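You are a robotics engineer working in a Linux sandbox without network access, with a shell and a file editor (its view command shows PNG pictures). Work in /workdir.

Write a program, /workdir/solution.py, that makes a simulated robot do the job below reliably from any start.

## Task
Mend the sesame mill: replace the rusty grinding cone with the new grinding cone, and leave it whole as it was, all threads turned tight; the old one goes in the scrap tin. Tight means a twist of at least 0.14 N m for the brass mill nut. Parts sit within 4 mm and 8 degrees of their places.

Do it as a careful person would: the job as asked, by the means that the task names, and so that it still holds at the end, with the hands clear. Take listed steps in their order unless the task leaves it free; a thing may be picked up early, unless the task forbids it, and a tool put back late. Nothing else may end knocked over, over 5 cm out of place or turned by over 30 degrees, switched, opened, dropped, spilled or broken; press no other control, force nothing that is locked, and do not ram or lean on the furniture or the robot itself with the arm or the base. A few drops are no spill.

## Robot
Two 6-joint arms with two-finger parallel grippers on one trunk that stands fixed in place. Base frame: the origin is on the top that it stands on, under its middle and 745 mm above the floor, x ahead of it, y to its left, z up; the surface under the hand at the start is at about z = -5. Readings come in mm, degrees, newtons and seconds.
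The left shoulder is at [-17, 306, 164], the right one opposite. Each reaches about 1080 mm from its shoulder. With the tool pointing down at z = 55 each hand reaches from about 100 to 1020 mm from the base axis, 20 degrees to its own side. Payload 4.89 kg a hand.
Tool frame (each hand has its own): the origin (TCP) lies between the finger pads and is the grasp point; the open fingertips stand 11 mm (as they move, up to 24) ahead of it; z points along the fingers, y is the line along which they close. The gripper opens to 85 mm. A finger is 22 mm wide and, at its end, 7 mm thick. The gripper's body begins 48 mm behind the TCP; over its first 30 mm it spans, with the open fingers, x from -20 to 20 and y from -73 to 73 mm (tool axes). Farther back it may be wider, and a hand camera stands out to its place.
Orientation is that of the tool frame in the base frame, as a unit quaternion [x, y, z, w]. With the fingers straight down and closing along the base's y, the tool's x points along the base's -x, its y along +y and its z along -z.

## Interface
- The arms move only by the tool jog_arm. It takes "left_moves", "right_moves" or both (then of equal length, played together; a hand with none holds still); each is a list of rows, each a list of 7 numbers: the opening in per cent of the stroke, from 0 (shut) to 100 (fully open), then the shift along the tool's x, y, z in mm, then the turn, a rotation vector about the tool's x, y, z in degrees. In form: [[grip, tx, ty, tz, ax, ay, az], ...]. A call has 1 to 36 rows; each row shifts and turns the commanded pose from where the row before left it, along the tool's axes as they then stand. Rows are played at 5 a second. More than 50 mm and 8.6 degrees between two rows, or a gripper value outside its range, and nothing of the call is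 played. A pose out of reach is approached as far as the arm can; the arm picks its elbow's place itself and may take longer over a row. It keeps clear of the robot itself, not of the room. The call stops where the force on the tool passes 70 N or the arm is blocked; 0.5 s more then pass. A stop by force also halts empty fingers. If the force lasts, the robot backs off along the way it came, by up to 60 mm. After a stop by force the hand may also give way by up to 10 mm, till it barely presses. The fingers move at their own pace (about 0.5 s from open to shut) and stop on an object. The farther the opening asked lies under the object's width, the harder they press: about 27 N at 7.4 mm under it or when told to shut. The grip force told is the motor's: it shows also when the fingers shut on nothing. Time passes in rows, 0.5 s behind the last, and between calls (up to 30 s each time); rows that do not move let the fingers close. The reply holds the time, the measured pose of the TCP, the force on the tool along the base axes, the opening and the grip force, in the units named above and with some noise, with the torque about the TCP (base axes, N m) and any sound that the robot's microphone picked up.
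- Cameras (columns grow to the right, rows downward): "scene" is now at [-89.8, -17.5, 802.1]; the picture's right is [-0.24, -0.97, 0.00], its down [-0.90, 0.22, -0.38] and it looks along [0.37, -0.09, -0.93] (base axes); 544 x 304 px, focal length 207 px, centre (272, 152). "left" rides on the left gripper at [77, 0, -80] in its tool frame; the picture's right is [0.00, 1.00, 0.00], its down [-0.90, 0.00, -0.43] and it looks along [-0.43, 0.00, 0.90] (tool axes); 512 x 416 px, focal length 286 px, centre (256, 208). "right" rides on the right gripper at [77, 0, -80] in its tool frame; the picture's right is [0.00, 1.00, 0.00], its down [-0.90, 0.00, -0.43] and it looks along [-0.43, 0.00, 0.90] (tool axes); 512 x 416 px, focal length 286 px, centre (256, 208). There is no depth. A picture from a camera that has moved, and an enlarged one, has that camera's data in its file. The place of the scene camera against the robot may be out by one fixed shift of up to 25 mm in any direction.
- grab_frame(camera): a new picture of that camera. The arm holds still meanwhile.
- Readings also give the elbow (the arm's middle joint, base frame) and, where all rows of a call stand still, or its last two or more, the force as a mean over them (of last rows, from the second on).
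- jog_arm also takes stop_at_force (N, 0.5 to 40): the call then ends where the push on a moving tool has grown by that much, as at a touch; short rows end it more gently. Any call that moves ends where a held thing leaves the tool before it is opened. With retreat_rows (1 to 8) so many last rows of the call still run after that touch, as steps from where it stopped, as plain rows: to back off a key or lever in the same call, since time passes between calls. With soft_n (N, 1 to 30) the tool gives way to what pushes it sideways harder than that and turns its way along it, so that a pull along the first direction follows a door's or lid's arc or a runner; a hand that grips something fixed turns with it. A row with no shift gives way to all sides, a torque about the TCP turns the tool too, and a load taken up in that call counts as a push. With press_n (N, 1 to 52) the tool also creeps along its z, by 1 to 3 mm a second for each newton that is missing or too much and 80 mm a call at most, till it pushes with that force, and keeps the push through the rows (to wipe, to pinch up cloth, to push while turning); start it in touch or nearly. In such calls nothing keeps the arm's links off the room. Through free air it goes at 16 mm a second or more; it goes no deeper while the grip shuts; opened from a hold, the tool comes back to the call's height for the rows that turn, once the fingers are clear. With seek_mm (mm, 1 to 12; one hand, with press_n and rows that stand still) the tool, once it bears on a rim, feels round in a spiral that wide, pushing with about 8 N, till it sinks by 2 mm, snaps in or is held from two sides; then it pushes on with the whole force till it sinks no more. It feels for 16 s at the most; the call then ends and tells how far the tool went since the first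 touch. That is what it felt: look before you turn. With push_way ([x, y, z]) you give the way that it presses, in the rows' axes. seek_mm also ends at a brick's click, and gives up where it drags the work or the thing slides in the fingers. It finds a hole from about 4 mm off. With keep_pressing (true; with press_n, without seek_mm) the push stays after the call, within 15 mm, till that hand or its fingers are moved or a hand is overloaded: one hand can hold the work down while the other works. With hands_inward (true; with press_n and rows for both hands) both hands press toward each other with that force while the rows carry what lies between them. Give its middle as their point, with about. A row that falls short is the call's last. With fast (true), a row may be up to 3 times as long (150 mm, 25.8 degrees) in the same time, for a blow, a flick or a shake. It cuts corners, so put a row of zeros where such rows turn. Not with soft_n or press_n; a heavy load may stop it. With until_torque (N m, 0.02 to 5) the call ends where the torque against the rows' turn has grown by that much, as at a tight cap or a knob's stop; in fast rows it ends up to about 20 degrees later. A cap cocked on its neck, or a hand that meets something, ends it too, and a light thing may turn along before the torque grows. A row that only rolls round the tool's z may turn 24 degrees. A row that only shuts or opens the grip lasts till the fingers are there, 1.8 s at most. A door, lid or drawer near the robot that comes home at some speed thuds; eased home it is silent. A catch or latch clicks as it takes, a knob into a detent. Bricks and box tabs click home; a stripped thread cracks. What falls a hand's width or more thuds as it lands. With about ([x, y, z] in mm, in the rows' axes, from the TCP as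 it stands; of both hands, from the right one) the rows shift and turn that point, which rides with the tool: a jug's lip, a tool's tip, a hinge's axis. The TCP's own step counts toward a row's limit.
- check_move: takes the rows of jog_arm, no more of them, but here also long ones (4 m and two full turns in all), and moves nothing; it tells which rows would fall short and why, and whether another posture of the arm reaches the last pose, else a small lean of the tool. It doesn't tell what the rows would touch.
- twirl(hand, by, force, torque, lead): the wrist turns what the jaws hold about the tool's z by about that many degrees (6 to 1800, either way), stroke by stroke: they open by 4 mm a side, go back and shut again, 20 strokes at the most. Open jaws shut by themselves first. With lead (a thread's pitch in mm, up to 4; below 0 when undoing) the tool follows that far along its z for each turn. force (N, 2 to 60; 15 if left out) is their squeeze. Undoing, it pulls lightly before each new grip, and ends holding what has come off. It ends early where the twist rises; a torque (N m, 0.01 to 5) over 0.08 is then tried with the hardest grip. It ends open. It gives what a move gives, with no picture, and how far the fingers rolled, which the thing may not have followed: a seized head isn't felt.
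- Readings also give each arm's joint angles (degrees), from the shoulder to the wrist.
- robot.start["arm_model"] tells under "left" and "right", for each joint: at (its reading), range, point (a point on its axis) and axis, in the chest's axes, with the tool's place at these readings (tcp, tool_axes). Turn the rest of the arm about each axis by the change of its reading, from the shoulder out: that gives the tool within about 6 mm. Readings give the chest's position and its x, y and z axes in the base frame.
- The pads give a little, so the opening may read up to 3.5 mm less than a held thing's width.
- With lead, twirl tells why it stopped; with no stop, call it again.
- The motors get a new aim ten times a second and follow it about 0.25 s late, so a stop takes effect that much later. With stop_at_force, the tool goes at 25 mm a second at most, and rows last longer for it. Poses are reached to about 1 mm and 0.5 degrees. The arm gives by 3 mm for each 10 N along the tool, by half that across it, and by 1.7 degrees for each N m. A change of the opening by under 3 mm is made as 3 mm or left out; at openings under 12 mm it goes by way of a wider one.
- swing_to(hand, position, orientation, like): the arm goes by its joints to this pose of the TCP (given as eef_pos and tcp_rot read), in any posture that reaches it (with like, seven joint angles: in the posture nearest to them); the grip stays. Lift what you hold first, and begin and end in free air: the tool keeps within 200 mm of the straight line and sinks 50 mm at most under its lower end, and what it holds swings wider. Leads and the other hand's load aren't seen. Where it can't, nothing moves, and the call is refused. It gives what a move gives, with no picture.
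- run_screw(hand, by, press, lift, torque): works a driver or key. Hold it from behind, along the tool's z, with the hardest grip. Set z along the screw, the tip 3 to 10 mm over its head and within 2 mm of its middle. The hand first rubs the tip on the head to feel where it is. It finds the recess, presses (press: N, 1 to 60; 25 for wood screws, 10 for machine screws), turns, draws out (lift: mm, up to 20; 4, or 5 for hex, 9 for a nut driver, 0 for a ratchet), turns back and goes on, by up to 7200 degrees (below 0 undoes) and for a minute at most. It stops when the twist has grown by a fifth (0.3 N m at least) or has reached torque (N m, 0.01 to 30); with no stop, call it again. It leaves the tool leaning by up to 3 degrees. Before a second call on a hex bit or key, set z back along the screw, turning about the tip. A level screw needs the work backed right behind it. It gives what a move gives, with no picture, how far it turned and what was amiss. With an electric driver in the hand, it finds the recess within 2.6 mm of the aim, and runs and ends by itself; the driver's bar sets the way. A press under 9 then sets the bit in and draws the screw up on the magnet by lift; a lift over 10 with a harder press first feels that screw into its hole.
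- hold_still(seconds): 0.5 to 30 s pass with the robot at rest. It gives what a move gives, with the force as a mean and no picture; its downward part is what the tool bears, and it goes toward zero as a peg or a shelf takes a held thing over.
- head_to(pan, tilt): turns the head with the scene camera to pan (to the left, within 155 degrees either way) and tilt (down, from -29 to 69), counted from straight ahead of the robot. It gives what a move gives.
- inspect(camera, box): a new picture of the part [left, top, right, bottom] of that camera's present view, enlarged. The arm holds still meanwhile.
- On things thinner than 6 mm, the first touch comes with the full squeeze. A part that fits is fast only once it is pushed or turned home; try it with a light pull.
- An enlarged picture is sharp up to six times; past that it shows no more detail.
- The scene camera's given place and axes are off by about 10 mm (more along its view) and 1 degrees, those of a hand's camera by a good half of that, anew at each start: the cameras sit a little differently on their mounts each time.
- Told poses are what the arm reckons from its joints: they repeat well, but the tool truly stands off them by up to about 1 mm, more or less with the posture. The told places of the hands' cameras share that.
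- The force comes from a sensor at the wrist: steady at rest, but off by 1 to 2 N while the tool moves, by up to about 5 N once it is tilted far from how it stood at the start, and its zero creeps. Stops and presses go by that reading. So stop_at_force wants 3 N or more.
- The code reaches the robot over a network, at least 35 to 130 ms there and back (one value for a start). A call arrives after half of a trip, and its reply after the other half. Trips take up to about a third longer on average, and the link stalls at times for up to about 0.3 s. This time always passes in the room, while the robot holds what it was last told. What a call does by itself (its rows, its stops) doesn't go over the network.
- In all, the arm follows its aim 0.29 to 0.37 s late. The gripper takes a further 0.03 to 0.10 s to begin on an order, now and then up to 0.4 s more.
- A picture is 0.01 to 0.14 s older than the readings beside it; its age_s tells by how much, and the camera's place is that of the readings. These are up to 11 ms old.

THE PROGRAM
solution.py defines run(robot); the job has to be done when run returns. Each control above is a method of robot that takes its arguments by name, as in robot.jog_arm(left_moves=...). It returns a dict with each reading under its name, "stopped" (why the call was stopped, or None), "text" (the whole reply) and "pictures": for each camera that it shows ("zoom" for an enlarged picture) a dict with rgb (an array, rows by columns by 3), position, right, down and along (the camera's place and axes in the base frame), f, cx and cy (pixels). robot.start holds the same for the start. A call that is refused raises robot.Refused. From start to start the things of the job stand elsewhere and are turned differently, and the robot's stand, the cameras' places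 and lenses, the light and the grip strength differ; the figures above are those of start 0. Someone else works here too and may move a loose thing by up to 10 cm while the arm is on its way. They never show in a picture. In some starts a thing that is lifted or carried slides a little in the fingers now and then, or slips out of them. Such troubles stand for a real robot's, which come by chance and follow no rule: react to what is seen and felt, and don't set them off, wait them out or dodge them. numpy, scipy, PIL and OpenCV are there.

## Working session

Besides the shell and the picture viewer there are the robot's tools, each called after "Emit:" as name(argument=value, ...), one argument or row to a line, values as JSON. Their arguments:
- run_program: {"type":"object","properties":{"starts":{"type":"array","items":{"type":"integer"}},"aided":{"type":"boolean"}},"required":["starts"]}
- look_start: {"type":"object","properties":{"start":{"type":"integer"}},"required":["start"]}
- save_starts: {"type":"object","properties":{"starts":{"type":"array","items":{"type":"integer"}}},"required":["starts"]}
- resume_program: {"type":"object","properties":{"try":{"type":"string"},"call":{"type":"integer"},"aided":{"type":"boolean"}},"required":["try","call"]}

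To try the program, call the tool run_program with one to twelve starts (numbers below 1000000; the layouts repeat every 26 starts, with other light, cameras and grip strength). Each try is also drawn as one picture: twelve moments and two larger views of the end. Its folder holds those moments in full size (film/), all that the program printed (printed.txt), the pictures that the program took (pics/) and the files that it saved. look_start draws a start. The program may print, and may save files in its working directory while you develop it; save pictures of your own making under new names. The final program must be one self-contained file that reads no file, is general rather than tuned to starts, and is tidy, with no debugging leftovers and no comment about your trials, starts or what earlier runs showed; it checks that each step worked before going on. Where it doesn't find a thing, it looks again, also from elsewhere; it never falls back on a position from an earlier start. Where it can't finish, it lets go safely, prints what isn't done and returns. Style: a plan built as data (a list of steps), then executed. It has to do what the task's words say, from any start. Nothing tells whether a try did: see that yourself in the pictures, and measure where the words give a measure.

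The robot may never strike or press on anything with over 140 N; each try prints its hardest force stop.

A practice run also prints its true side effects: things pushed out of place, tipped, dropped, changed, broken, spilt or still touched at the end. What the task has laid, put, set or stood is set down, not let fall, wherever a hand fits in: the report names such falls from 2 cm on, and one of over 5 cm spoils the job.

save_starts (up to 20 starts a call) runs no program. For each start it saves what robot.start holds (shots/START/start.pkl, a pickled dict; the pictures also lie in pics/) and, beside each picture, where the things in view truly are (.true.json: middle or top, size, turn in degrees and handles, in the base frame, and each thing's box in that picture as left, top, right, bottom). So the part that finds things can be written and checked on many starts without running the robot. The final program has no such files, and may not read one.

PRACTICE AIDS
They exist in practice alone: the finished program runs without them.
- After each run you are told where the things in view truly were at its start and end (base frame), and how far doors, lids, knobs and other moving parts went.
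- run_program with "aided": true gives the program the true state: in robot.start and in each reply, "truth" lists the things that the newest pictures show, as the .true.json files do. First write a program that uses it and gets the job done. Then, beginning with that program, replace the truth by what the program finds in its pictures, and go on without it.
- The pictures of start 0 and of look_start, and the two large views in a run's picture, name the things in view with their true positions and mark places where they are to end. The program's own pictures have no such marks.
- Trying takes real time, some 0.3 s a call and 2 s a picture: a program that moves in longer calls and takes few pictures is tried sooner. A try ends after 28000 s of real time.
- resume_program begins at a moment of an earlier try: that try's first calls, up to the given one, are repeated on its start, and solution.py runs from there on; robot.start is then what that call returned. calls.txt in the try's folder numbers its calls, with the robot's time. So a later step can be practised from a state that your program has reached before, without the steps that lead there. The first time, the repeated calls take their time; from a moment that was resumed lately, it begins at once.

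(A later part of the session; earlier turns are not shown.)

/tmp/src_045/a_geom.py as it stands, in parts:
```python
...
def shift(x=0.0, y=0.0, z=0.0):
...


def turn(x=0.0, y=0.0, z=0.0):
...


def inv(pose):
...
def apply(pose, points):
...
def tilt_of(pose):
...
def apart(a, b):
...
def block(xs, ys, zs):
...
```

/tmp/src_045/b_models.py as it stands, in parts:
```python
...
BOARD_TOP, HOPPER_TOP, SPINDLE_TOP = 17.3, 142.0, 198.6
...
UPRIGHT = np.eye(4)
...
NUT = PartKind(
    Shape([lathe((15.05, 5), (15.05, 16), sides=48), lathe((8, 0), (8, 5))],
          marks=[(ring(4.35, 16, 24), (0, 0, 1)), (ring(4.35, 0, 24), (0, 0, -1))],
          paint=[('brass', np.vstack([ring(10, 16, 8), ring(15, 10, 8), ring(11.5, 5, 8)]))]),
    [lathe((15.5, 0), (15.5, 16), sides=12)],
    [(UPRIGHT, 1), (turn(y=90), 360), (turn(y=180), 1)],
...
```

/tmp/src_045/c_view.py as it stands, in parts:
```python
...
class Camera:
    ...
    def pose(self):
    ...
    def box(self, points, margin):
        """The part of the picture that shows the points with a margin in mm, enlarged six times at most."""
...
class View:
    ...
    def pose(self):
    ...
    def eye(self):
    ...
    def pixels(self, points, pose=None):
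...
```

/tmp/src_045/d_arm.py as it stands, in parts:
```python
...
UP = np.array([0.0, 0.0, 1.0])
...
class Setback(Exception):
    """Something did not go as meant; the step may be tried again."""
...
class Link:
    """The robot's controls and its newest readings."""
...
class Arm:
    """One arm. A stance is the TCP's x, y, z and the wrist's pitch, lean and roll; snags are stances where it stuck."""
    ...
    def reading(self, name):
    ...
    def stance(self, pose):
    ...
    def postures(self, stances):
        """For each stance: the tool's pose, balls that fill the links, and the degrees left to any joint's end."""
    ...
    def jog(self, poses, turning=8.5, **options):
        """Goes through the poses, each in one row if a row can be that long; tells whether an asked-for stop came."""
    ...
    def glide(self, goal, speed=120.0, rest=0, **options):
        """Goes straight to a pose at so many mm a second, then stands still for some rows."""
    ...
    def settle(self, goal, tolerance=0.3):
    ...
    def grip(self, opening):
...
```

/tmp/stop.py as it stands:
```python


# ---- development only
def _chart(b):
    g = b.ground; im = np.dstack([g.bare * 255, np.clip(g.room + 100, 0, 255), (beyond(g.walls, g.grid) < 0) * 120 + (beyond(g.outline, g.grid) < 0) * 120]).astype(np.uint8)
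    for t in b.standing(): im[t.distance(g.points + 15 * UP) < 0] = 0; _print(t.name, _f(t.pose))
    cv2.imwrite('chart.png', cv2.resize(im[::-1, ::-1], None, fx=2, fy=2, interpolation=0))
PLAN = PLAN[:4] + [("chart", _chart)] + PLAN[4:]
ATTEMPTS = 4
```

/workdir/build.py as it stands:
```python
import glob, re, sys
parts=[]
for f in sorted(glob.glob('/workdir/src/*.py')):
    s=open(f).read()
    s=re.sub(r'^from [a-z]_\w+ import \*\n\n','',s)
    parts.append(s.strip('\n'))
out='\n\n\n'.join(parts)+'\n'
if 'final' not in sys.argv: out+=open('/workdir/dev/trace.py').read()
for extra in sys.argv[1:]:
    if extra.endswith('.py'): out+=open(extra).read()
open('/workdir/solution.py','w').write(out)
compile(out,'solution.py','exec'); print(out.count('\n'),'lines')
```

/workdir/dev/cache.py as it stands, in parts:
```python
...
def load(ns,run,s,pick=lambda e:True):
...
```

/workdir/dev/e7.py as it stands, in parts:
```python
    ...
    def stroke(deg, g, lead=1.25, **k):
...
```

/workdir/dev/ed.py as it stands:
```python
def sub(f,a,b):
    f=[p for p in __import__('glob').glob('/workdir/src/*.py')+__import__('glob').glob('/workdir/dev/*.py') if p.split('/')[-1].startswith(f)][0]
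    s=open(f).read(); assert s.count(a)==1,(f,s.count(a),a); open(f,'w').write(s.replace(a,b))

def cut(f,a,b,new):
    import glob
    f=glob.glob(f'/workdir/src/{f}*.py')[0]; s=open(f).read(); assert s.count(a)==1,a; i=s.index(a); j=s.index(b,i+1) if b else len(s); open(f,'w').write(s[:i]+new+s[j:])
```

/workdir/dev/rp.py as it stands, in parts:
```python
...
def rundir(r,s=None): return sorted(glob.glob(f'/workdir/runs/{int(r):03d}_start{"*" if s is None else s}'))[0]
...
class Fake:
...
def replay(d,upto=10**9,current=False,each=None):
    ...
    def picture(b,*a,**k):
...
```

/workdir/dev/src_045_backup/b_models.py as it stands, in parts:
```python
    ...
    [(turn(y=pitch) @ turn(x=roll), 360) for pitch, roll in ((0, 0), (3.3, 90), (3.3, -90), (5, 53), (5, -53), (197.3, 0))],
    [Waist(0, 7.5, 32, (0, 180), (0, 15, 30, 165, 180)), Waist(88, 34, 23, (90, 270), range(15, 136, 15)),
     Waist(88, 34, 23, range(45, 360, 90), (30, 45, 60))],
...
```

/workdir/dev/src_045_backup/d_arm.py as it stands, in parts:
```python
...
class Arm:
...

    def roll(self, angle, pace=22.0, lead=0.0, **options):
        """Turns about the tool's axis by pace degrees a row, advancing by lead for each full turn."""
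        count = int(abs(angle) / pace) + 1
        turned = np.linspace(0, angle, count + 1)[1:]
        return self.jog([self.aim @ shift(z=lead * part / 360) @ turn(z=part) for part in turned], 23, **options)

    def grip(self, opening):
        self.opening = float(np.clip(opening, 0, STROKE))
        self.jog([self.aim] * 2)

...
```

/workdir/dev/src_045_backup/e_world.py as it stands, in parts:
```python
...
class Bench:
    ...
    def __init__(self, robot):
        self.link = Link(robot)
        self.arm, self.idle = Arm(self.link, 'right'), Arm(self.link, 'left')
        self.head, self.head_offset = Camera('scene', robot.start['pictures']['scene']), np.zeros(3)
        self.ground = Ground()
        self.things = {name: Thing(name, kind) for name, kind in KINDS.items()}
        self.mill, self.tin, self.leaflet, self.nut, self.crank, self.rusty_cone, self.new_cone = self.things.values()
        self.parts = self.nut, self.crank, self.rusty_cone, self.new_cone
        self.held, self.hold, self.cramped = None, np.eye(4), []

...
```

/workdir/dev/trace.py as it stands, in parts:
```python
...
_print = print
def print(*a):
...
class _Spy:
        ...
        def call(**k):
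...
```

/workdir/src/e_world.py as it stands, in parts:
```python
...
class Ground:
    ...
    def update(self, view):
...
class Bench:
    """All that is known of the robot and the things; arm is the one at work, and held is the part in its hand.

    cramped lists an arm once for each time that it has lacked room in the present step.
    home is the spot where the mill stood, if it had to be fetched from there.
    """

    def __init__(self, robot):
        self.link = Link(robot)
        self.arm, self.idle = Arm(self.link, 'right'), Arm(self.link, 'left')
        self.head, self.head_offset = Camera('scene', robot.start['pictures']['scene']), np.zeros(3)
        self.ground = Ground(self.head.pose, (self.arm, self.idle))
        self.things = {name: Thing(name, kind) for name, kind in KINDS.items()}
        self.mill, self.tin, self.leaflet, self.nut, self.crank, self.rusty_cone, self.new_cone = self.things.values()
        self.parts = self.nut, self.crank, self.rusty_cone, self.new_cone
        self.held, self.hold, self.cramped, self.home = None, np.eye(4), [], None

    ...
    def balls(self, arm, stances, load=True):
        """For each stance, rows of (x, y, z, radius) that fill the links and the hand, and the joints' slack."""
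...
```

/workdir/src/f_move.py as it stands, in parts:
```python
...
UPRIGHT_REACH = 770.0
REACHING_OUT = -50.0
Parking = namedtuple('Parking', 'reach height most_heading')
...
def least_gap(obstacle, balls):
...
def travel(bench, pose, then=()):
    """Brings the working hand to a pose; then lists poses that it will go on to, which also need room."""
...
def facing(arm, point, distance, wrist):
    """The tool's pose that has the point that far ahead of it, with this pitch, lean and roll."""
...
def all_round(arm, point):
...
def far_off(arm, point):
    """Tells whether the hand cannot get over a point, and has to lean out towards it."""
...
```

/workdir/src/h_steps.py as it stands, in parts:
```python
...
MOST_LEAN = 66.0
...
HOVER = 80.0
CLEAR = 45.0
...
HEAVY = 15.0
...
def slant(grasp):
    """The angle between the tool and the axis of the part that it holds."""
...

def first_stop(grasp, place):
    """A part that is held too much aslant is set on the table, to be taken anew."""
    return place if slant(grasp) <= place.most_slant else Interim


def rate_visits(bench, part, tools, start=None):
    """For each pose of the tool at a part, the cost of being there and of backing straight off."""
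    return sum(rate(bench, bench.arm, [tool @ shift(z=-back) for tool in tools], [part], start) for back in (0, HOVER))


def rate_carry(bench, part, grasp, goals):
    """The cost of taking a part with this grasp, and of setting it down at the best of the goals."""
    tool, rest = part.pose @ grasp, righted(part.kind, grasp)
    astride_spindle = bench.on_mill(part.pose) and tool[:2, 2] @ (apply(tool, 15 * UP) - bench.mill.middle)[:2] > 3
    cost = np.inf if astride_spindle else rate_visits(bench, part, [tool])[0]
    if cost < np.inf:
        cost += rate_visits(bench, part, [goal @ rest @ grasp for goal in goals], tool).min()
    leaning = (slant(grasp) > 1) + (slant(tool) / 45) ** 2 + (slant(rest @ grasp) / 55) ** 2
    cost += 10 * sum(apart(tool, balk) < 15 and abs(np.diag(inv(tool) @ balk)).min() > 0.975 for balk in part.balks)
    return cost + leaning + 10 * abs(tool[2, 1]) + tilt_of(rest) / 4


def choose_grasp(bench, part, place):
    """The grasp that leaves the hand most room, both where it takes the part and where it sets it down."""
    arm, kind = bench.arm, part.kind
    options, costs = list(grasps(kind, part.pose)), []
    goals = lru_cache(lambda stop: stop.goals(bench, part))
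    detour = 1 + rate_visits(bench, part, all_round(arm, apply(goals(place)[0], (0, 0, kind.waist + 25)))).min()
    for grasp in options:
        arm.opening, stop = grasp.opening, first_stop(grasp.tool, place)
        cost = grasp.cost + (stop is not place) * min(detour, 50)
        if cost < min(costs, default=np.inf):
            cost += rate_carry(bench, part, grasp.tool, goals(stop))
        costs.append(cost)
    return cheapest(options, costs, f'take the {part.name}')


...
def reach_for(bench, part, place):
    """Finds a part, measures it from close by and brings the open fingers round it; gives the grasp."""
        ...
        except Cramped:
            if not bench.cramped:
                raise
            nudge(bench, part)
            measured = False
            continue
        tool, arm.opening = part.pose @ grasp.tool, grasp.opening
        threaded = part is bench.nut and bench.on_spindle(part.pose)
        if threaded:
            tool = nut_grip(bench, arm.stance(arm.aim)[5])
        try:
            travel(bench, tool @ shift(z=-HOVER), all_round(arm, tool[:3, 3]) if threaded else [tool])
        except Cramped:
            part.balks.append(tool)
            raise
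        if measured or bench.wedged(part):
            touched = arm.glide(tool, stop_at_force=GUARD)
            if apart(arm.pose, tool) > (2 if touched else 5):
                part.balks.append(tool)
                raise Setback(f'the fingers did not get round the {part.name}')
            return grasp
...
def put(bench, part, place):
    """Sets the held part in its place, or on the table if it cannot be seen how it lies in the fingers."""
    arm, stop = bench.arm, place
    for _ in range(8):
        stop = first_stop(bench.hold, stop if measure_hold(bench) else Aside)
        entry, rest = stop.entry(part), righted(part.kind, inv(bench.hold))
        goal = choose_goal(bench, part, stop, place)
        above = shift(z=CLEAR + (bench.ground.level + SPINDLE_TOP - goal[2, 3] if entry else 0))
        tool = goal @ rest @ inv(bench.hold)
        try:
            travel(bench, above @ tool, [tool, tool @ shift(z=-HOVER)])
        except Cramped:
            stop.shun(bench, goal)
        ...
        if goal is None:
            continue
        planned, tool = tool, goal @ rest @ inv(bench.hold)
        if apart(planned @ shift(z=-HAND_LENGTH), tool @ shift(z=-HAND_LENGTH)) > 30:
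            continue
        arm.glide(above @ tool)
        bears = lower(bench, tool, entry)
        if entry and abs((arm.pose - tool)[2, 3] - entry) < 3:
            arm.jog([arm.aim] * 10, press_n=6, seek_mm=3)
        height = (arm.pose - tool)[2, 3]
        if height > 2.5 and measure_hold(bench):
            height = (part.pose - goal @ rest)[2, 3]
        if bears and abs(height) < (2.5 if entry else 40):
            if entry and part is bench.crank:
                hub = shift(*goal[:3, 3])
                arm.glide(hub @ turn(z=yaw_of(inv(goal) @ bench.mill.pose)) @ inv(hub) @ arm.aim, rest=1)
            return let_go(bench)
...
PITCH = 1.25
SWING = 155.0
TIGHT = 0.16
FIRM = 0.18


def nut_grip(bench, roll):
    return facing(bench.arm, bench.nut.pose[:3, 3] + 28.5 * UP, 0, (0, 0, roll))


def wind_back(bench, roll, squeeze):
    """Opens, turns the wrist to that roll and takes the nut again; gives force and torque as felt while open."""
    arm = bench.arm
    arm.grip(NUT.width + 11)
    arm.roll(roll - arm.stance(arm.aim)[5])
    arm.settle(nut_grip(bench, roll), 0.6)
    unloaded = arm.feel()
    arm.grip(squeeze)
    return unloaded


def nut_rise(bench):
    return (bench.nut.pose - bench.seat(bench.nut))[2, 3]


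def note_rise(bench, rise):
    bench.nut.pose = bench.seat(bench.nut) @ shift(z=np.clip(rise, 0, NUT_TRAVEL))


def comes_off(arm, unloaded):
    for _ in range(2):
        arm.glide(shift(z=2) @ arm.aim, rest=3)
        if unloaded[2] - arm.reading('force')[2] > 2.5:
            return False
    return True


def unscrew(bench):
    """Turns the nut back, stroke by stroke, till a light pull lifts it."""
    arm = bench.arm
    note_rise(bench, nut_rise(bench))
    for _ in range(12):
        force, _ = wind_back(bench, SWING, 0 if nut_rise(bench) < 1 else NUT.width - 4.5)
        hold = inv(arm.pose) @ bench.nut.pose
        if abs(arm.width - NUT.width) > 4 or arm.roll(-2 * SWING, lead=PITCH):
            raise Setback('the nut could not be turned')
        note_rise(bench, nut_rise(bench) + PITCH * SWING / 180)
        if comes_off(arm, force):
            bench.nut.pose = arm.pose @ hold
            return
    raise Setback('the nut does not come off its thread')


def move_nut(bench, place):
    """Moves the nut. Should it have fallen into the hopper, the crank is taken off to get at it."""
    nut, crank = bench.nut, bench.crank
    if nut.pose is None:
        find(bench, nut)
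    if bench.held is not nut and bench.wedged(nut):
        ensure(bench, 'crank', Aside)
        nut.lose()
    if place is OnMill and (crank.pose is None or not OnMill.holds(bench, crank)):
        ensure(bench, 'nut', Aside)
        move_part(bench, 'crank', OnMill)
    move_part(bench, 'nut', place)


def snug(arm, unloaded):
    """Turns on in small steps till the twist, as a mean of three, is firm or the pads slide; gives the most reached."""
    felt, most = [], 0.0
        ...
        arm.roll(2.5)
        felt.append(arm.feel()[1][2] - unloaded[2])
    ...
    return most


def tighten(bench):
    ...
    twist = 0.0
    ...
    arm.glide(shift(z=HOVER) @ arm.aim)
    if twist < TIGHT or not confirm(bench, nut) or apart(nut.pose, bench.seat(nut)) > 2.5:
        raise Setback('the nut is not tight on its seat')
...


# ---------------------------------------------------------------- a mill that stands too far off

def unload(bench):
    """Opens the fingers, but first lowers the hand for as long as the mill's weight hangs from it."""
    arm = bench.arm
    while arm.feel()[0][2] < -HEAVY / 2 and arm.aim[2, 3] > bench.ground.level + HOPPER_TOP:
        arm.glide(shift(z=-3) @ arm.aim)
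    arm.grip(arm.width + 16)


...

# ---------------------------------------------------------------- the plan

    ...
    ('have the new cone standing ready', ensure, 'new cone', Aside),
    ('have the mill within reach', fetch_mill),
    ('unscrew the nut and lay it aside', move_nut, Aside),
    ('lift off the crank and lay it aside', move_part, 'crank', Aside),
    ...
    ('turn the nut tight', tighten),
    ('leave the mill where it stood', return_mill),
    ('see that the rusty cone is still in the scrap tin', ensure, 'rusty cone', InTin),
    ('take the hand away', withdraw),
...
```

```bash
cd /workdir && python - <<'EOF'
import pickle
s=pickle.load(open('shots/26/start.pkl','rb'))
m=s['arm_model']['left']
for k in ('at','range'): print(k,m[k])
print(s['left_eef_pos'], s['left_tcp_rot'])
rec=pickle.load(open('runs/048_start26/rec.pkl','rb'))
print(rec[60][2]['left_joint angles'])
EOF
cat src/a_geom.py | sed -n 1,160p
```

```text
at [-44.99, -6.3, 0.0, 82.35, 76.04, 89.98, -44.92]
range [[-170.0, 170.0], [-95.0, 112.0], [0.0, 0.0], [2.0, 164.0], [-66.0, 273.0], [-170.0, 170.0], [-175.0, 175.0]]
[461.8, 631.8, 438.9] [0.0, 1.0, 0.0, 0.0]
[-91.5, 64.4, 0.0, 35.4, 149.8, 90.1, -0.1]
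from collections import namedtuple
from contextlib import suppress
from functools import lru_cache
from itertools import compress, product

import cv2
import numpy as np
from scipy import ndimage
from scipy.optimize import least_squares
from scipy.spatial import ConvexHull
from scipy.spatial.distance import cdist
from scipy.spatial.transform import Rotation


# ---------------------------------------------------------------- poses (4 x 4, mm, degrees)

def shift(x=0.0, y=0.0, z=0.0):
    pose = np.eye(4)
    pose[:3, 3] = x, y, z
    return pose


def turn(x=0.0, y=0.0, z=0.0):
    pose = np.eye(4)
    pose[:3, :3] = cv2.Rodrigues(np.radians([float(x), float(y), float(z)]))[0]
    return pose


def inv(pose):
    return np.linalg.inv(pose)


def apply(pose, points):
    return np.asarray(points, float) @ pose[:3, :3].T + pose[:3, 3]


def rotvec(pose):
    return Rotation.from_matrix(pose[:3, :3]).as_rotvec(degrees=True)


def yaw_of(pose):
    return np.degrees(np.arctan2(pose[1, 0], pose[0, 0]))


def tilt_of(pose):
    return np.degrees(np.arccos(np.clip(pose[2, 2], -1, 1)))


def wrap(angle, period=360.0):
    return (angle + period / 2) % period - period / 2


def norm(vectors):
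    return np.linalg.norm(vectors, axis=-1)


def apart(a, b):
    return norm(a[:3, 3] - b[:3, 3])


# ---------------------------------------------------------------- shapes

def ring(radius, z, sides=32, x=0.0):
    angle = np.arange(sides) * 2 * np.pi / sides
    return np.c_[x + radius * np.cos(angle), radius * np.sin(angle), np.full(sides, z)]


def lathe(*profile, sides=32, x=0.0):
    return np.vstack([ring(radius, z, sides, x) for radius, z in profile])


def oblong(half_x, half_y, z):
    return np.array([[half_x, half_y, z], [-half_x, half_y, z], [-half_x, -half_y, z], [half_x, -half_y, z]], float)


def rounded(half_x, half_y, radius, *heights):
    return np.vstack([corner + ring(radius, 0, 12) for z in heights
                      for corner in oblong(half_x - radius, half_y - radius, z)])


def block(xs, ys, zs):
    return np.array([[x, y, z] for x in xs for y in ys for z in zs], float)


class Shape:
    """Convex solids plus outlines drawn on them; tells which edges a camera would see.

    marks are (closed outline, normal of its face); screens hide edges but show none;
    paint lists (colour, surface points of that colour), of which the share tint can be counted on to show.
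    """

    def __init__(self, solids=(), marks=(), screens=(), paint=(), tint=0.4, spacing=1.5):
        self.paint, self.tint, self.planes, edges = paint, tint, [], []
        for index, corners in enumerate([*solids, *screens]):
            hull = ConvexHull(corners)
            self.planes.append(np.unique(hull.equations.round(5), axis=0))
            if index < len(solids):
                edges += self._hull_edges(hull)
        for outline, normal in marks:
            edges += [(a, b, normal, normal, True) for a, b in zip(outline, np.roll(outline, 1, axis=0))]
        rows = []
        for a, b, left, right, sharp in edges:
            count = max(1, round(norm(b - a) / spacing))
            rows += [[*(a + (b - a) * (k + 0.5) / count), *(b - a) / norm(b - a), *left, *right, sharp]
                     for k in range(count)]
        rows = np.reshape(rows, (-1, 13))
        self.points, self.tangents, self.left, self.right = np.split(rows[:, :12], 4, axis=1)
        self.sharp = rows[:, 12] > 0
        self.corners = np.vstack([*solids, *screens])
        self.middle, self.size = (self.corners.min(0) + self.corners.max(0)) / 2, np.ptp(self.corners, axis=0)
        self.grain = max(min(self.size.min() / 24, 3.0), (self.size.max() - 200) / 25)

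    @staticmethod
    def _hull_edges(hull):
        edges = []
        for face, neighbours in enumerate(hull.neighbors):
            for k, other in enumerate(neighbours):
                left, right = hull.equations[face, :3], hull.equations[other, :3]
                if other > face and left @ right < 0.9999:
                    a, b = hull.points[np.delete(hull.simplices[face], k)]
                    edges.append((a, b, left, right, left @ right < 0.7))
        return edges

    def hides(self, points, eye, margin=-0.2):
        hidden = np.zeros(len(points), bool)
        for planes in self.planes:
            near = points @ planes[:, :3].T + planes[:, 3] - margin
            far = planes[:, :3] @ eye + planes[:, 3] - margin
            cut = near / (near - far + 1e-12)
            enter = np.where(near > 0, np.where(far > 0, 2.0, cut), 0.0).max(1)
            leave = np.where((near <= 0) & (far > 0), cut, 1.0).min(1)
            hidden |= enter < leave
        return hidden

    def distance(self, points):
        return np.min([(points @ planes[:, :3].T + planes[:, 3]).max(-1) for planes in self.planes], axis=0)

    def edges_seen(self, eye):
        sight = eye - self.points
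        left, right = (sight * self.left).sum(1) > 0, (sight * self.right).sum(1) > 0
        index = np.flatnonzero((left != right) | (self.sharp & left))
        index = index[~self.hides(self.points[index], eye)]
        return self.points[index], self.tangents[index]


class Balls:
    """Balls, given as rows of (x, y, z, radius), that like a Shape can be in the way of a look or a move."""

    def __init__(self, *clusters):
        rows = np.vstack([cluster.reshape(-1, 4) for cluster in clusters])
        self.centres, self.radii = rows[:, :3], rows[:, 3]

    def hides(self, points, eye, margin=0.0):
        sights, offsets = points - eye, self.centres - eye
        lengths = norm(sights)[:, None]
        along = sights @ offsets.T / lengths
        return ((along > 0) & (along < lengths) & (norm(offsets) ** 2 - along ** 2 < (self.radii + margin) ** 2)).any(1)

    def distance(self, points):
        return (cdist(points.reshape(-1, 3), self.centres) - self.radii).min(1).reshape(points.shape[:-1])
```

```bash
cd /workdir && cat > /tmp/x.py <<'EOF'

# ---- development only
def run(robot):
    link = Link(robot)
    link.readings['pictures'] = dict(link.call('grab_frame', camera='left')['pictures'])
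    link.readings.setdefault('arm_model', {'left': {'point': [np.subtract((60, 420, 163), link.readings['chest position'])]}})
    arm = Arm(link, 'left'); arm.opening = 50
    out = []
    tool = facing(arm, np.array([167.8, 1456.2, 182.9 + 22]), 7, (-50, 0, 0))
    arm.glide(tool @ shift(z=-80)); arm.glide(tool, stop_at_force=10); arm.grip(0)
    for d in [2, 4, 6, 9, 12, 16, 20, 30, 20, 10, 0]:
        try:
            arm.glide(shift(0.66 * d, -0.75 * d) @ tool, 30, rest=3)
            f = arm.reading('force')
            t = [x for x in link.call('grab_frame', camera='left')['truth'] if x['name'] == 'sesame mill']
        except Setback as s:
            out.append('left'); break
        out.append(f'{arm.pose[:3,3].round(1)} F{f.round(0)} w{arm.width} ' + str([{k: v for k, v in x.items() if k not in ('name', 'size', 'box')} for x in t][:1]))
    _print('\n'.join(out))
EOF
python build.py /tmp/x.py; grep -n truth dev/trace.py
```

```text
2218 lines
49:            note = [l for l in rep['text'].split('\n') if l and not l.startswith(('left_', 'right_', 'time', 'chest', 'head', 'left joints', 'right joints', 'truth', 'hardest', 'stops so')) and name not in ('grab_frame', 'inspect') or 'heard' in l]
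52:            t = rep.get('truth')
```

Emit:
resume_program(
  try="048_start26",
  call=59,
  aided=true,
)

```text
start 26: the program ran to its end; ended at 136 s after 26 calls; force stops 0; side effects: mill crank is still touched; mill nut is still touched; picture: runs/051_start26/film.png
truly, at the start (base frame, mm): sesame mill middle [168.0, 1456.0, 98.0], turned -91.0 degrees; new grinding cone middle [389.0, 1381.0, 48.0], turned 110.0 degrees; mill crank middle [167.0, 1413.0, 186.0], turned -91.0 degrees; scrap tin top [117.0, 1172.0, 2.0], turned -127.0 degrees; seeder cover middle [308.0, 85.0, 11.0], turned -90.0 degrees; bean seeder leaflet middle [561.0, -172.0, 131.0], turned -90.0 degrees; seeder drum middle [272.0, -170.0, 26.0], turned -90.0 degrees; shed crock middle [598.0, 828.0, 74.0], turned -90.0 degrees
truly, at the end (base frame, mm): sesame mill middle [177.0, 1461.0, 98.0], turned -97.0 degrees; new grinding cone middle [389.0, 1381.0, 48.0], turned 110.0 degrees; mill crank middle [182.0, 1418.0, 188.0], turned -86.0 degrees; brass mill nut middle [177.0, 1461.0, 190.0], turned -97.0 degrees; rusty grinding cone middle [178.0, 1460.0, 131.0], turned -86.0 degrees; scrap tin top [117.0, 1172.0, 2.0], turned -127.0 degrees; seeder cover middle [308.0, 85.0, 11.0], turned -90.0 degrees; scrap tin middle [117.0, 1172.0, 13.0], turned -127.0 degrees; bean seeder leaflet middle [561.0, -172.0, 131.0], turned -90.0 degrees; seeder drum middle [272.0, -170.0, 26.0], turned -90.0 degrees; sesame mill leaflet middle [562.0, 1511.0, 131.0], turned -82.0 degrees
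[ 168.1 1450.1  209.2] F[-3.  0. -1.] w29.5 [{'centre': [168.0, 1456.0, 98.0], 'yaw': -91.0, 'tilt': 0, 'foot_top_z': [-2.0, 197.0]}]
[ 168.1 1449.7  209.3] F[-4. 10. -1.] w29.5 [{'centre': [168.0, 1456.0, 98.0], 'yaw': -92.0, 'tilt': 0, 'foot_top_z': [-2.0, 197.0]}]
[ 169.  1447.6  210.5] F[-9. 11.  1.] w29.5 [{'centre': [169.0, 1455.0, 99.0], 'yaw': -91.0, 'tilt': 1, 'foot_top_z': [-2.0, 200.0]}]
[ 173.2 1444.7  212.7] F[-11.  13.   7.] w29.5 [{'centre': [171.0, 1454.0, 101.0], 'yaw': -92.0, 'tilt': 2, 'foot_top_z': [-2.0, 205.0]}]
[ 174.9 1441.6  213.9] F[-12.  14.  12.] w29.5 [{'centre': [172.0, 1452.0, 103.0], 'yaw': -92.0, 'tilt': 3, 'foot_top_z': [-2.0, 208.0]}]
[ 177.5 1439.   211.7] F[-13.  15.  15.] w30.0 [{'centre': [174.0, 1453.0, 103.0], 'yaw': -93.0, 'tilt': 3, 'foot_top_z': [-2.0, 209.0]}]
[ 180.8 1436.4  213. ] F[-13.  17.  18.] w30.0 [{'centre': [177.0, 1452.0, 105.0], 'yaw': -94.0, 'tilt': 4, 'foot_top_z': [-3.0, 213.0]}]
[ 186.3 1427.9  216.2] F[-15.  18.  26.] w30.0 [{'centre': [180.0, 1447.0, 109.0], 'yaw': -94.0, 'tilt': 7, 'foot_top_z': [-3.0, 222.0]}]
[ 180.5 1436.6  210.9] F[-16.  20.  28.] w30.0 [{'centre': [178.0, 1453.0, 105.0], 'yaw': -95.0, 'tilt': 4, 'foot_top_z': [-2.0, 212.0]}]
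[ 176.2 1443.8  206.6] F[-13.  22.  25.] w29.5 [{'centre': [176.0, 1458.0, 100.0], 'yaw': -96.0, 'tilt': 1, 'foot_top_z': [-2.0, 201.0]}]
[ 177.  1447.7  204.8] F[ 3. 10. 17.] w29.5 [{'centre': [177.0, 1461.0, 98.0], 'yaw': -97.0, 'tilt': 0, 'foot_top_z': [-2.0, 197.0]}]
```

```bash
cd /workdir && cat > /tmp/x.py <<'EOF'

# ---- development only
def run(robot):
    b = Bench(robot)
    arm = max((b.arm, b.idle), key=lambda a: -apart(a.pose, b.head.pose))
    cam = np.eye(4); cam[:3, :3] = np.array([[0, 1, 0], [-0.9, 0, -0.43], [-0.43, 0, 0.9]]).T; cam[:3, 3] = 77, 0, -80
    ims = []
    for roll in (-135, -90, -45, 0, 45, 90, 135, 160):
        arm.roll(roll - arm.stance(arm.aim)[5])
        c = apply(arm.pose @ cam, block((-21, 21), (-21, 21), (-23, 0)))
        v = b.picture(b.head, None, b.head.box(c, 40))
        im = v.rgb.copy()
        for u in v.pixels(c): cv2.circle(im, tuple(int(x) for x in u), 3, (255, 0, 0), -1)
        ims.append(cv2.resize(im, (400, 224)))
    cv2.imwrite('cam.png', np.vstack([np.hstack(ims[:4]), np.hstack(ims[4:])])[..., ::-1])
EOF
python build.py /tmp/x.py; cat > /tmp/far2.py <<'EOF'
import sys; sys.path.insert(0,'/workdir/dev')
from rp import *
ns,b,ev,views=replay(rundir(48,26),47,current=True)
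globals().update({k:v for k,v in ns.items() if k not in('print',)})
np.set_printoptions(precision=0,suppress=True,linewidth=160)
arm=b.arm; arm.opening=41
A=np.arange(-60,61,10); print(A)
for pitch in (-50,-55,-60,-65):
    axis=shift(z=7)@turn(y=-pitch)
    tools=[facing(arm,b.nut.pose[:3,3]+21.5*UP,0,(0,0,a))@inv(axis) for a in A]
    st=np.array([arm.stance(t) for t in tools]); l,h,s=b.balls(arm,st)
    print(pitch,st[6],'\n',s,least_gap(b.crank,h[:,-9:]))
EOF
OMP_NUM_THREADS=1 python /tmp/far2.py
```

```text
2214 lines
[-60 -50 -40 -30 -20 -10   0  10  20  30  40  50  60]
-50 [ 168. 1451.  209.  -50.   -0.   -0.] 
 [-10. -10. -10. -10.   6.  16.  20.  22.  20.  15.   4. -10. -10.] [29. 25. 16. 16.  9. -3. -6. -4. -3. 11. 11. 11. 11.]
-55 [ 168. 1451.  208.  -55.   -0.   -0.] 
 [-10. -10. -10. -10.  12.  21.  25.  26.  25.  20.  12. -10. -10.] [26. 26. 16. 10.  8. -8. -6. -6. -5.  7.  7.  7.  7.]
-60 [ 168. 1451.  208.  -60.    0.    0.] 
 [-10. -10. -10.  -5.  16.  24.  28.  29.  28.  24.  15.  -3. -10.] [ 23.  23.  16.   6.   4. -10.  -8.  -7.  -5.   2.   2.   2.   2.]
-65 [ 168. 1450.  207.  -65.   -0.   -0.] 
 [-10. -10. -10.  -2.  17.  26.  30.  31.  30.  25.  17.   1. -10.] [ 21.  21.  18.   1.  -2. -12. -10.  -9.  -6.  -2.  -2.  -2.  -2.]
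```

Emit:
run_program(
  starts=[0],
  aided=true,
)

```text
start 0: the program ran to its end; ended at 13 s after 16 calls; force stops 0; side effects: none; picture: runs/052_start0/film.png
truly, at the start (base frame, mm): sesame mill middle [238.0, -258.0, 95.0], turned 89.0 degrees; new grinding cone middle [17.0, -183.0, 45.0], turned -70.0 degrees; mill crank middle [240.0, -215.0, 183.0], turned 89.0 degrees; brass mill nut middle [238.0, -258.0, 187.0], turned 89.0 degrees; rusty grinding cone middle [238.0, -258.0, 129.0], turned 89.0 degrees; scrap tin top [290.0, 25.0, -1.0], turned 53.0 degrees
truly, at the end (base frame, mm): sesame mill middle [238.0, -258.0, 95.0], turned 89.0 degrees; new grinding cone middle [17.0, -183.0, 45.0], turned -70.0 degrees; mill crank middle [240.0, -215.0, 183.0], turned 89.0 degrees; brass mill nut middle [238.0, -258.0, 187.0], turned 89.0 degrees; rusty grinding cone middle [238.0, -258.0, 129.0], turned 89.0 degrees; scrap tin top [290.0, 25.0, -1.0], turned 53.0 degrees
```

View /workdir/runs/052_start0/cam.png

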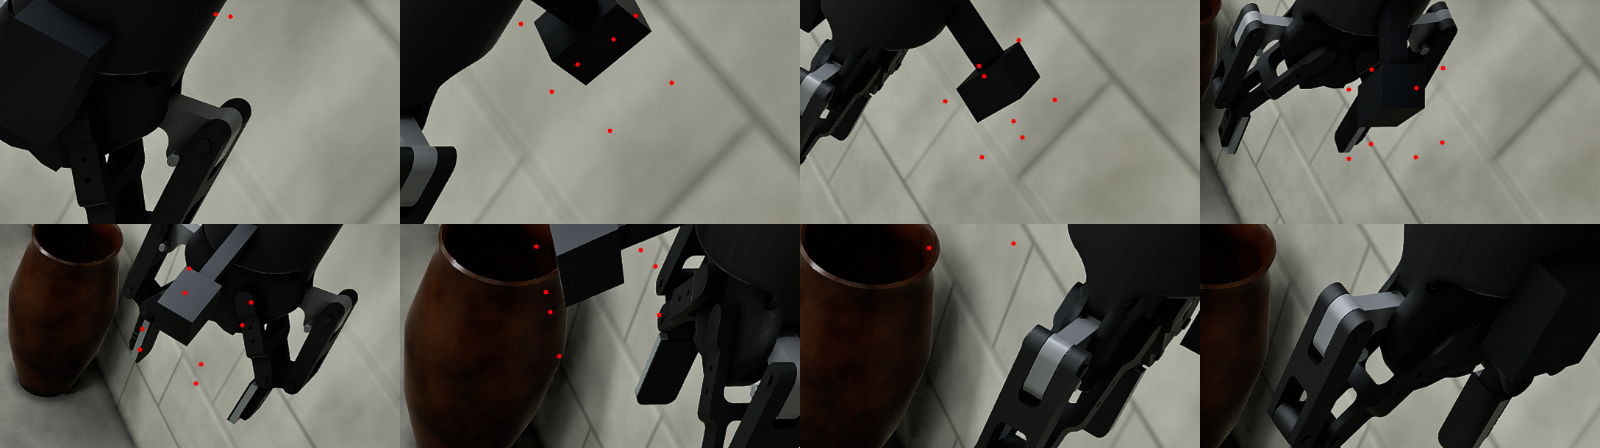

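```bash
cd /workdir && cat > /tmp/e.py <<'EOF'
import sys; sys.path.insert(0,'/workdir/dev')
from ed import *
cut('h_', "# ---------------------------------------------------------------- a mill that stands too far off", "# ---------------------------------------------------------------- the plan", "")
sub('h_', "        unload(bench)\n", """        while arm.feel()[0][2] < -HEAVY / 2 and arm.aim[2, 3] > bench.ground.level + HOPPER_TOP:
            arm.glide(shift(z=-3) @ arm.aim)
        arm.grip(arm.width + 16)
""")
sub('h_', "    ('have the mill within reach', fetch_mill),\n", "")
sub('h_', "    ('leave the mill where it stood', return_mill),\n", "")
sub('e_', "    home is the spot where the mill stood, if it had to be fetched from there.\n", "")
sub('e_', "self.held, self.hold, self.cramped, self.home = None, np.eye(4), [], None", "self.held, self.hold, self.cramped = None, np.eye(4), []")
sub('f_', "REACHING_OUT = -50.0", "REACHING_OUT = -55.0")
cut('d_', "    def roll(self, angle", "    def grip(self", '''    def roll(self, angle, pace=22.0, lead=0.0, axis=UPRIGHT, **options):
        """Turns about the z of axis, a frame in the tool's, by pace degrees a row, advancing by lead for each full turn."""
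        pace = min(pace, 8) if tilt_of(axis) else pace
        turned = np.linspace(0, angle, int(abs(angle) / pace) + 2)[1:]
        return self.jog([self.aim @ axis @ shift(z=lead * part / 360) @ turn(z=part) @ inv(axis) for part in turned],
                        23, **options)

''')
cut('h_', "def first_stop(grasp, place):", "def rate_visits", '''def first_stop(bench, grasp, place):
    """A part that is held more aslant than its place calls for is set on the table, to be taken anew."""
    reaching = place is OnMill and far_off(bench.arm, bench.mill.middle)
    return place if slant(grasp) <= (MOST_LEAN if reaching else place.most_slant) else Interim


def can_hoist(arm, part, tool):
    """Tells whether the arm is long enough to lift the part straight up from that pose."""
    return arm.postures(arm.stance(shift(z=CLEAR + 15 + part.kind.entry) @ tool)[None])[2][0] > -1.5


''')
sub('h_', "first_stop(grasp.tool, place)", "first_stop(bench, grasp.tool, place)")
sub('h_', "first_stop(bench.hold, stop", "first_stop(bench, bench.hold, stop")
sub('h_', """    cost = np.inf if astride_spindle else rate_visits(bench, part, [tool])[0]
    if cost < np.inf:
        cost += rate_visits(bench, part, [goal @ rest @ grasp for goal in goals], tool).min()
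""", """    cost = np.inf if astride_spindle else rate_visits(bench, part, [tool])[0]
    if cost < np.inf:
        ends = [goal @ rest @ grasp for goal in goals]
        costs = rate_visits(bench, part, ends, tool)
        cost += costs.min() if all(can_hoist(bench.arm, part, pose) for pose in (tool, ends[costs.argmin()])) else np.inf
""")
sub('h_', "press_n=6, seek_mm=3)", "press_n=6, seek_mm=3, push_way=(-arm.aim[2, :3]).tolist())")
sub('h_', """        if threaded:
            tool = nut_grip(bench, arm.stance(arm.aim)[5])
        try:
            travel(bench, tool @ shift(z=-HOVER), all_round(arm, tool[:3, 3]) if threaded else [tool])
""", """        tool, *strokes = Wrench(bench).poses() if threaded else [tool]
        try:
            travel(bench, tool @ shift(z=-HOVER), [tool, *strokes])
""")
sub('b_', "(0, 15, 30, 165, 180)", "(0, 15, 30, 45, 165, 180)")
cut('h_', "SWING = 155.0\n", "def nut_rise", '''TIGHT = 0.16
FIRM = 0.18


class Wrench:
    """The hand at the nut. It turns about the spindle by swing either way: far if upright, a little if reaching out."""

    def __init__(self, bench):
        self.arm, self.nut = bench.arm, bench.nut
        self.axis, self.swing = shift(z=7), 155.0
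        if far_off(self.arm, self.nut.middle):
            self.axis, self.swing = self.axis @ turn(y=-REACHING_OUT) @ turn(z=9 * self.arm.side), 27.0

    @property
    def angle(self):
        return self.arm.stance(self.arm.aim @ self.axis)[5]

    def pose(self, angle):
        return facing(self.arm, self.nut.pose[:3, 3] + 21.5 * UP, 0, (0, 0, angle)) @ inv(self.axis)

    def poses(self):
        """The pose that is turned most like the hand now, and then those all along a stroke."""
        return [self.pose(angle) for angle in np.clip([self.angle, *range(-150, 151, 30)], -self.swing, self.swing)]

    def strokes(self, turns):
        return range(round(180 * turns / self.swing))

    def feel(self):
        """The pull along the spindle and the twist about it."""
        force, moment = self.arm.feel()
        return -force[2], (moment + np.cross((self.arm.aim - self.arm.aim @ self.axis)[:3, 3], force) / 1000)[2]

    def wind_back(self, angle, squeeze):
        """Opens, turns to that angle and takes the nut again; gives pull and twist as felt while open."""
        self.arm.grip(NUT.width + 11)
        self.arm.roll(angle - self.angle, axis=self.axis)
        self.arm.settle(self.pose(angle), 0.6)
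        unloaded = self.feel()
        self.arm.grip(squeeze)
        return unloaded

    def drive(self, angle, pace=22.0, **options):
        return self.arm.roll(angle, pace, PITCH, self.axis, **options)


''')
cut('h_', "def comes_off(arm, unloaded):", "def move_nut", '''def comes_off(arm, unloaded):
    for _ in range(2):
        arm.glide(shift(z=2) @ arm.aim, rest=3)
        if -arm.reading('force')[2] - unloaded > 2.5:
            return False
    return True


def unscrew(bench):
    """Turns the nut back, stroke by stroke, till a light pull lifts it."""
    arm, wrench = bench.arm, Wrench(bench)
    note_rise(bench, nut_rise(bench))
    for _ in wrench.strokes(turns=10):
        pull, _ = wrench.wind_back(wrench.swing, 0 if nut_rise(bench) < 1 else NUT.width - 4.5)
        hold = inv(arm.pose) @ bench.nut.pose
        if abs(arm.width - NUT.width) > 4 or wrench.drive(-2 * wrench.swing):
            raise Setback('the nut could not be turned')
        note_rise(bench, nut_rise(bench) + PITCH * wrench.swing / 180)
        if comes_off(arm, pull):
            bench.nut.pose = arm.pose @ hold
            return
    raise Setback('the nut does not come off its thread')


''')
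cut('h_', "def snug(arm, unloaded):", "    if twist < TIGHT or not confirm", '''def snug(wrench, unloaded):
    """Turns on in small steps till the twist, as a mean of three, is firm or the pads slide; gives the most reached."""
    felt, most = [], 0.0
    while most < FIRM and len(felt) < 24 and sum(felt[-3:]) / 3 > most - 0.025 and wrench.angle < wrench.swing:
        wrench.drive(2.5)
        felt.append(wrench.feel()[1] - unloaded)
        most = max(most, sum(felt[-3:]) / 3)
    return most


def tighten(bench):
    """Runs the nut down, slowly near its seat, and turns it on till the wrist measures a tight twist."""
    arm, nut = bench.arm, bench.nut
    reach_for(bench, nut, OnMill)
    note_rise(bench, nut_rise(bench))
    wrench, twist = Wrench(bench), 0.0
    for _ in wrench.strokes(turns=12):
        near = nut_rise(bench) < 2.0
        _, unloaded = wrench.wind_back(-wrench.swing, 0 if near else NUT.width - 4.5)
        stopped = wrench.drive(1.9 * wrench.swing, 6 if near else 22, until_torque=0.1)
        note_rise(bench, nut_rise(bench) - PITCH * (wrench.angle + wrench.swing) / 360)
        if stopped or wrench.feel()[1] - unloaded > 0.07:
            twist = snug(wrench, unloaded)
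        if twist >= TIGHT:
            break
    arm.grip(NUT.width + 16)
    arm.glide(arm.aim @ shift(z=-HOVER))
''')
EOF
python /tmp/e.py && sed -i 's/^PLAN = .*/PLAN = PLAN[:3] + [("chart", _chart)] + PLAN[3:]/' /tmp/stop.py && python build.py /tmp/stop.py && cat dev/trace.py | sed -n 1,80p | cut -c1-220
```

```text
2174 lines


# ---- development only: logging
import pickle as _pk, time as _time, traceback as _tb, zlib as _zl
_LOG = []; np.set_printoptions(suppress=True)
def _f(p):
    if p is None: return 'None'
    return '(%.2f %.2f %.2f y%.1f t%.1f)' % (*p[:3, 3], yaw_of(p), tilt_of(p))
def _fmt(x):
    if isinstance(x, np.ndarray) and x.shape == (4, 4): return _f(x)
    if isinstance(x, (tuple, list)): return '[' + ', '.join(_fmt(y) for y in x[:3]) + (' ..%d' % len(x) if len(x) > 3 else '') + ']' if len(x) <= 3 else '[%s ..%d]' % (_fmt(x[0]), len(x))
    if isinstance(x, (float, np.floating)): return '%.2f' % x
    if isinstance(x, np.ndarray): return str(x.round(1).tolist())[:60]
    if hasattr(x, 'name'): return x.name
    if isinstance(x, (Bench, View, Shape, Balls)): return '.'
    return str(x)
def _say(s): _LOG.append(s); _OUT.write(s + '\n'); _OUT.flush()
def _trace(name, enter=False):
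    fn = globals().get(name)
    if fn is None: return
    def w(*a, **k):
        if enter: _say('> %s(%s)' % (name, ', '.join(_fmt(x) for x in a[1:])))
        r = fn(*a, **k)
        extra = ''
        if name == 'measure_hold': extra = ' hold %s rv %s' % (a[0].hold[:3, 3].round(2), (np.degrees(a[0].hold[:2, 2])).round(2))
        if name == 'calibrate': e = a[0].arm.camera.error; extra = ' err %s %s mill %s' % (e[:3, 3].round(2), rotvec(e).round(2), _f(a[0].mill.pose))
        if not enter or r is not None or extra: _say('  %s(%s) = %s%s' % (name, ', '.join(_fmt(x) for x in a[1:]), _fmt(r), extra))
        return r
    globals()[name] = w
for _n in ('measure', 'match', 'spot', 'measure_hold', 'lower', 'choose_grasp', 'comes_off', 'calibrate'): _trace(_n)
for _n in ('find', 'confirm', 'travel', 'take', 'put', 'reach_for', 'unscrew', 'tighten', 'let_go', 'recover', 'stand_up'): _trace(_n, True)
_print = print
def print(*a):
    if not str(a[0]).startswith('Done'): _print(*[str(x)[:90] if str(x).startswith('Not done') else x for x in a])
    _say('## ' + ' '.join(map(str, a)))
class _Spy:
    def __init__(s, r): s.r = r; s.Refused = r.Refused; s.start = r.start; s.rec = [('start', {}, s.pack(r.start))]; s.n = 0; s.tr = {}
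    def pack(s, rep):
        rep = dict(rep); rep['pictures'] = {k: {**p, 'rgb': cv2.imencode('.png', np.asarray(p['rgb']))[1]} for k, p in rep.get('pictures', {}).items()}; return rep
    def __getattr__(s, name):
        def call(**k):
            s.n += 1
            try: rep = getattr(s.r, name)(**k)
            except s.Refused as e:
                s.rec.append((name, k, str(e))); _say('     #%d %s REFUSED %s' % (s.n, name, e)); raise
            s.rec.append((name, k, s.pack(rep)))
            h = 'left' if 'left_moves' in k or 'left' in (k.get('camera'), k.get('hand')) else 'right'
            rows = k.get(h + '_moves'); o = {a: b for a, b in k.items() if not a.endswith('_moves')}
            note = [l for l in rep['text'].split('\n') if l and not l.startswith(('left_', 'right_', 'time', 'chest', 'head', 'left joints', 'right joints', 'truth', 'hardest', 'stops so')) and name not in ('grab_frame',
            if 'time' not in rep: _say('     #%d %s %s %s' % (s.n, name, o, note or ''))
            else: _say('     #%d t%.1f %s %s %s %s F%s M%s w%s f%s r%s %s %s' % (s.n, rep['time'], name[:4], h[0] + str(len(rows)) + ' g%.0f' % rows[0][0] if rows else '', o or '', rep.get(h + '_eef_pos'), rep.get(h + '_
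            t = rep.get('truth')
            for x in (t['things'] if isinstance(t, dict) else t or []):
                d = (x.get('centre', x.get('top')), x.get('yaw'), x.get('tilt'))
                key = x['name'], 'centre' in x, str(x.get('size'))
                if s.tr.get(key) != d: s.tr[key] = d; _say('          TRUE %s %s' % (x['name'], d))
            return rep
        return call
_run = run
def run(robot):
    global _OUT
    _OUT = open('log.txt', 'w'); spy = _Spy(robot); t0 = _time.process_time()
    try: _run(spy)
    except Exception: print(_tb.format_exc())
    finally:
        _pk.dump(spy.rec, open('rec.pkl', 'wb')); print('calls', spy.n, 'cpu %.0f' % (_time.process_time() - t0))
```

Emit:
run_program(
  starts=[26,208],
  aided=true,
)

```text
start 26: the program ran to its end; ended at 374 s after 248 calls; force stops 0; side effects: none; picture: runs/053_start26/film.png
truly, at the start (base frame, mm): sesame mill middle [168.0, 1456.0, 98.0], turned -91.0 degrees; new grinding cone middle [389.0, 1381.0, 48.0], turned 110.0 degrees; mill crank middle [167.0, 1413.0, 186.0], turned -91.0 degrees; scrap tin top [117.0, 1172.0, 2.0], turned -127.0 degrees; seeder cover middle [308.0, 85.0, 11.0], turned -90.0 degrees; bean seeder leaflet middle [561.0, -172.0, 131.0], turned -90.0 degrees; seeder drum middle [272.0, -170.0, 26.0], turned -90.0 degrees; shed crock middle [598.0, 828.0, 74.0], turned -90.0 degrees
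truly, at the end (base frame, mm): sesame mill middle [168.0, 1456.0, 98.0], turned -91.0 degrees; new grinding cone middle [389.0, 1381.0, 48.0], turned 110.0 degrees; mill crank middle [167.0, 1413.0, 186.0], turned -91.0 degrees; seeder cover middle [308.0, 85.0, 11.0], turned -90.0 degrees; seed brush middle [164.0, 97.0, 11.0], turned -90.0 degrees; seed roller middle [163.0, 11.0, 11.0], turned -90.0 degrees; seeder drum middle [272.0, -170.0, 26.0], turned -90.0 degrees
mill (167.97 1456.72 -1.20 y-91.5 t0.0)
scrap tin (113.80 1173.07 -1.20 y52.7 t0.0)
leaflet (560.77 1494.04 -2.96 y-82.3 t0.0)
nut (167.97 1456.72 182.80 y-91.5 t0.0)
crank (167.97 1456.72 167.30 y-91.2 t0.0)
rusty cone (167.97 1456.72 81.80 y-91.5 t0.0)
new cone (389.89 1381.49 -1.20 y20.2 t0.0)
Setback: the nut is nowhere to be seen.
Setback: the hand has no room to look at the mill.
Setback: the nut is nowhere to be seen.
Setback: the hand has no room to look at the mill.
Not done: unscrew the nut and lay it aside; lift off the crank and lay it aside; put the r
calls 248 cpu 235

start 208: the program ran to its end; ended at 999 s after 752 calls; force stops 0; side effects: none; picture: runs/053_start208/film.png
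truly, at the start (base frame, mm): sesame mill middle [168.0, 1456.0, 98.0], turned -91.0 degrees; new grinding cone middle [389.0, 1381.0, 48.0], turned 110.0 degrees; mill crank middle [167.0, 1413.0, 186.0], turned -91.0 degrees; rusty grinding cone middle [168.0, 1456.0, 132.0], turned -91.0 degrees; scrap tin top [117.0, 1172.0, 2.0], turned -127.0 degrees; seeder cover middle [308.0, 85.0, 11.0], turned -90.0 degrees; bean seeder leaflet middle [561.0, -172.0, 131.0], turned -90.0 degrees; seeder drum middle [272.0, -170.0, 26.0], turned -90.0 degrees; radish seed tin middle [635.0, 408.0, 53.0], turned -90.0 degrees
truly, at the end (base frame, mm): sesame mill middle [168.0, 1456.0, 98.0], turned -91.0 degrees; new grinding cone middle [389.0, 1381.0, 48.0], turned 110.0 degrees; mill crank middle [167.0, 1413.0, 186.0], turned -91.0 degrees; scrap tin top [117.0, 1172.0, 2.0], turned -127.0 degrees; seeder beak middle [163.0, -403.0, 11.0], turned -94.0 degrees; seeder beak middle [236.0, -403.0, 11.0], turned -89.0 degrees; seeder beak middle [309.0, -404.0, 11.0], turned -84.0 degrees; seeder drum middle [272.0, -170.0, 26.0], turned -90.0 degrees; seeder beak middle [163.0, -518.0, 11.0], turned -94.0 degrees; seeder beak middle [236.0, -518.0, 11.0], turned -89.0 degrees; seeder thumb nut middle [381.0, -371.0, 6.0], turned 90.0 degrees; seeder beak middle [309.0, -519.0, 11.0], turned -84.0 degrees; seed roller middle [163.0, 11.0, 11.0], turned -90.0 degrees; bean seeder leaflet middle [561.0, -172.0, 131.0], turned -90.0 degrees
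mill (168.34 1456.46 -1.84 y-91.5 t0.0)
scrap tin (120.54 1174.14 -1.84 y53.8 t0.0)
leaflet (561.20 1515.09 -3.60 y-81.1 t0.0)
nut (168.34 1456.46 182.16 y-91.5 t0.0)
crank (168.34 1456.46 166.66 y-91.6 t0.0)
rusty cone (168.34 1456.46 81.16 y-91.5 t0.0)
new cone (388.77 1380.37 -1.84 y20.6 t0.0)
Setback: the nut is nowhere to be seen.
Setback: the hand has no room to look at the mill.
Setback: the nut is nowhere to be seen.
Setback: the hand has no room to look at the mill.
Not done: unscrew the nut and lay it aside; lift off the crank and lay it aside; put the r
calls 752 cpu 628
```

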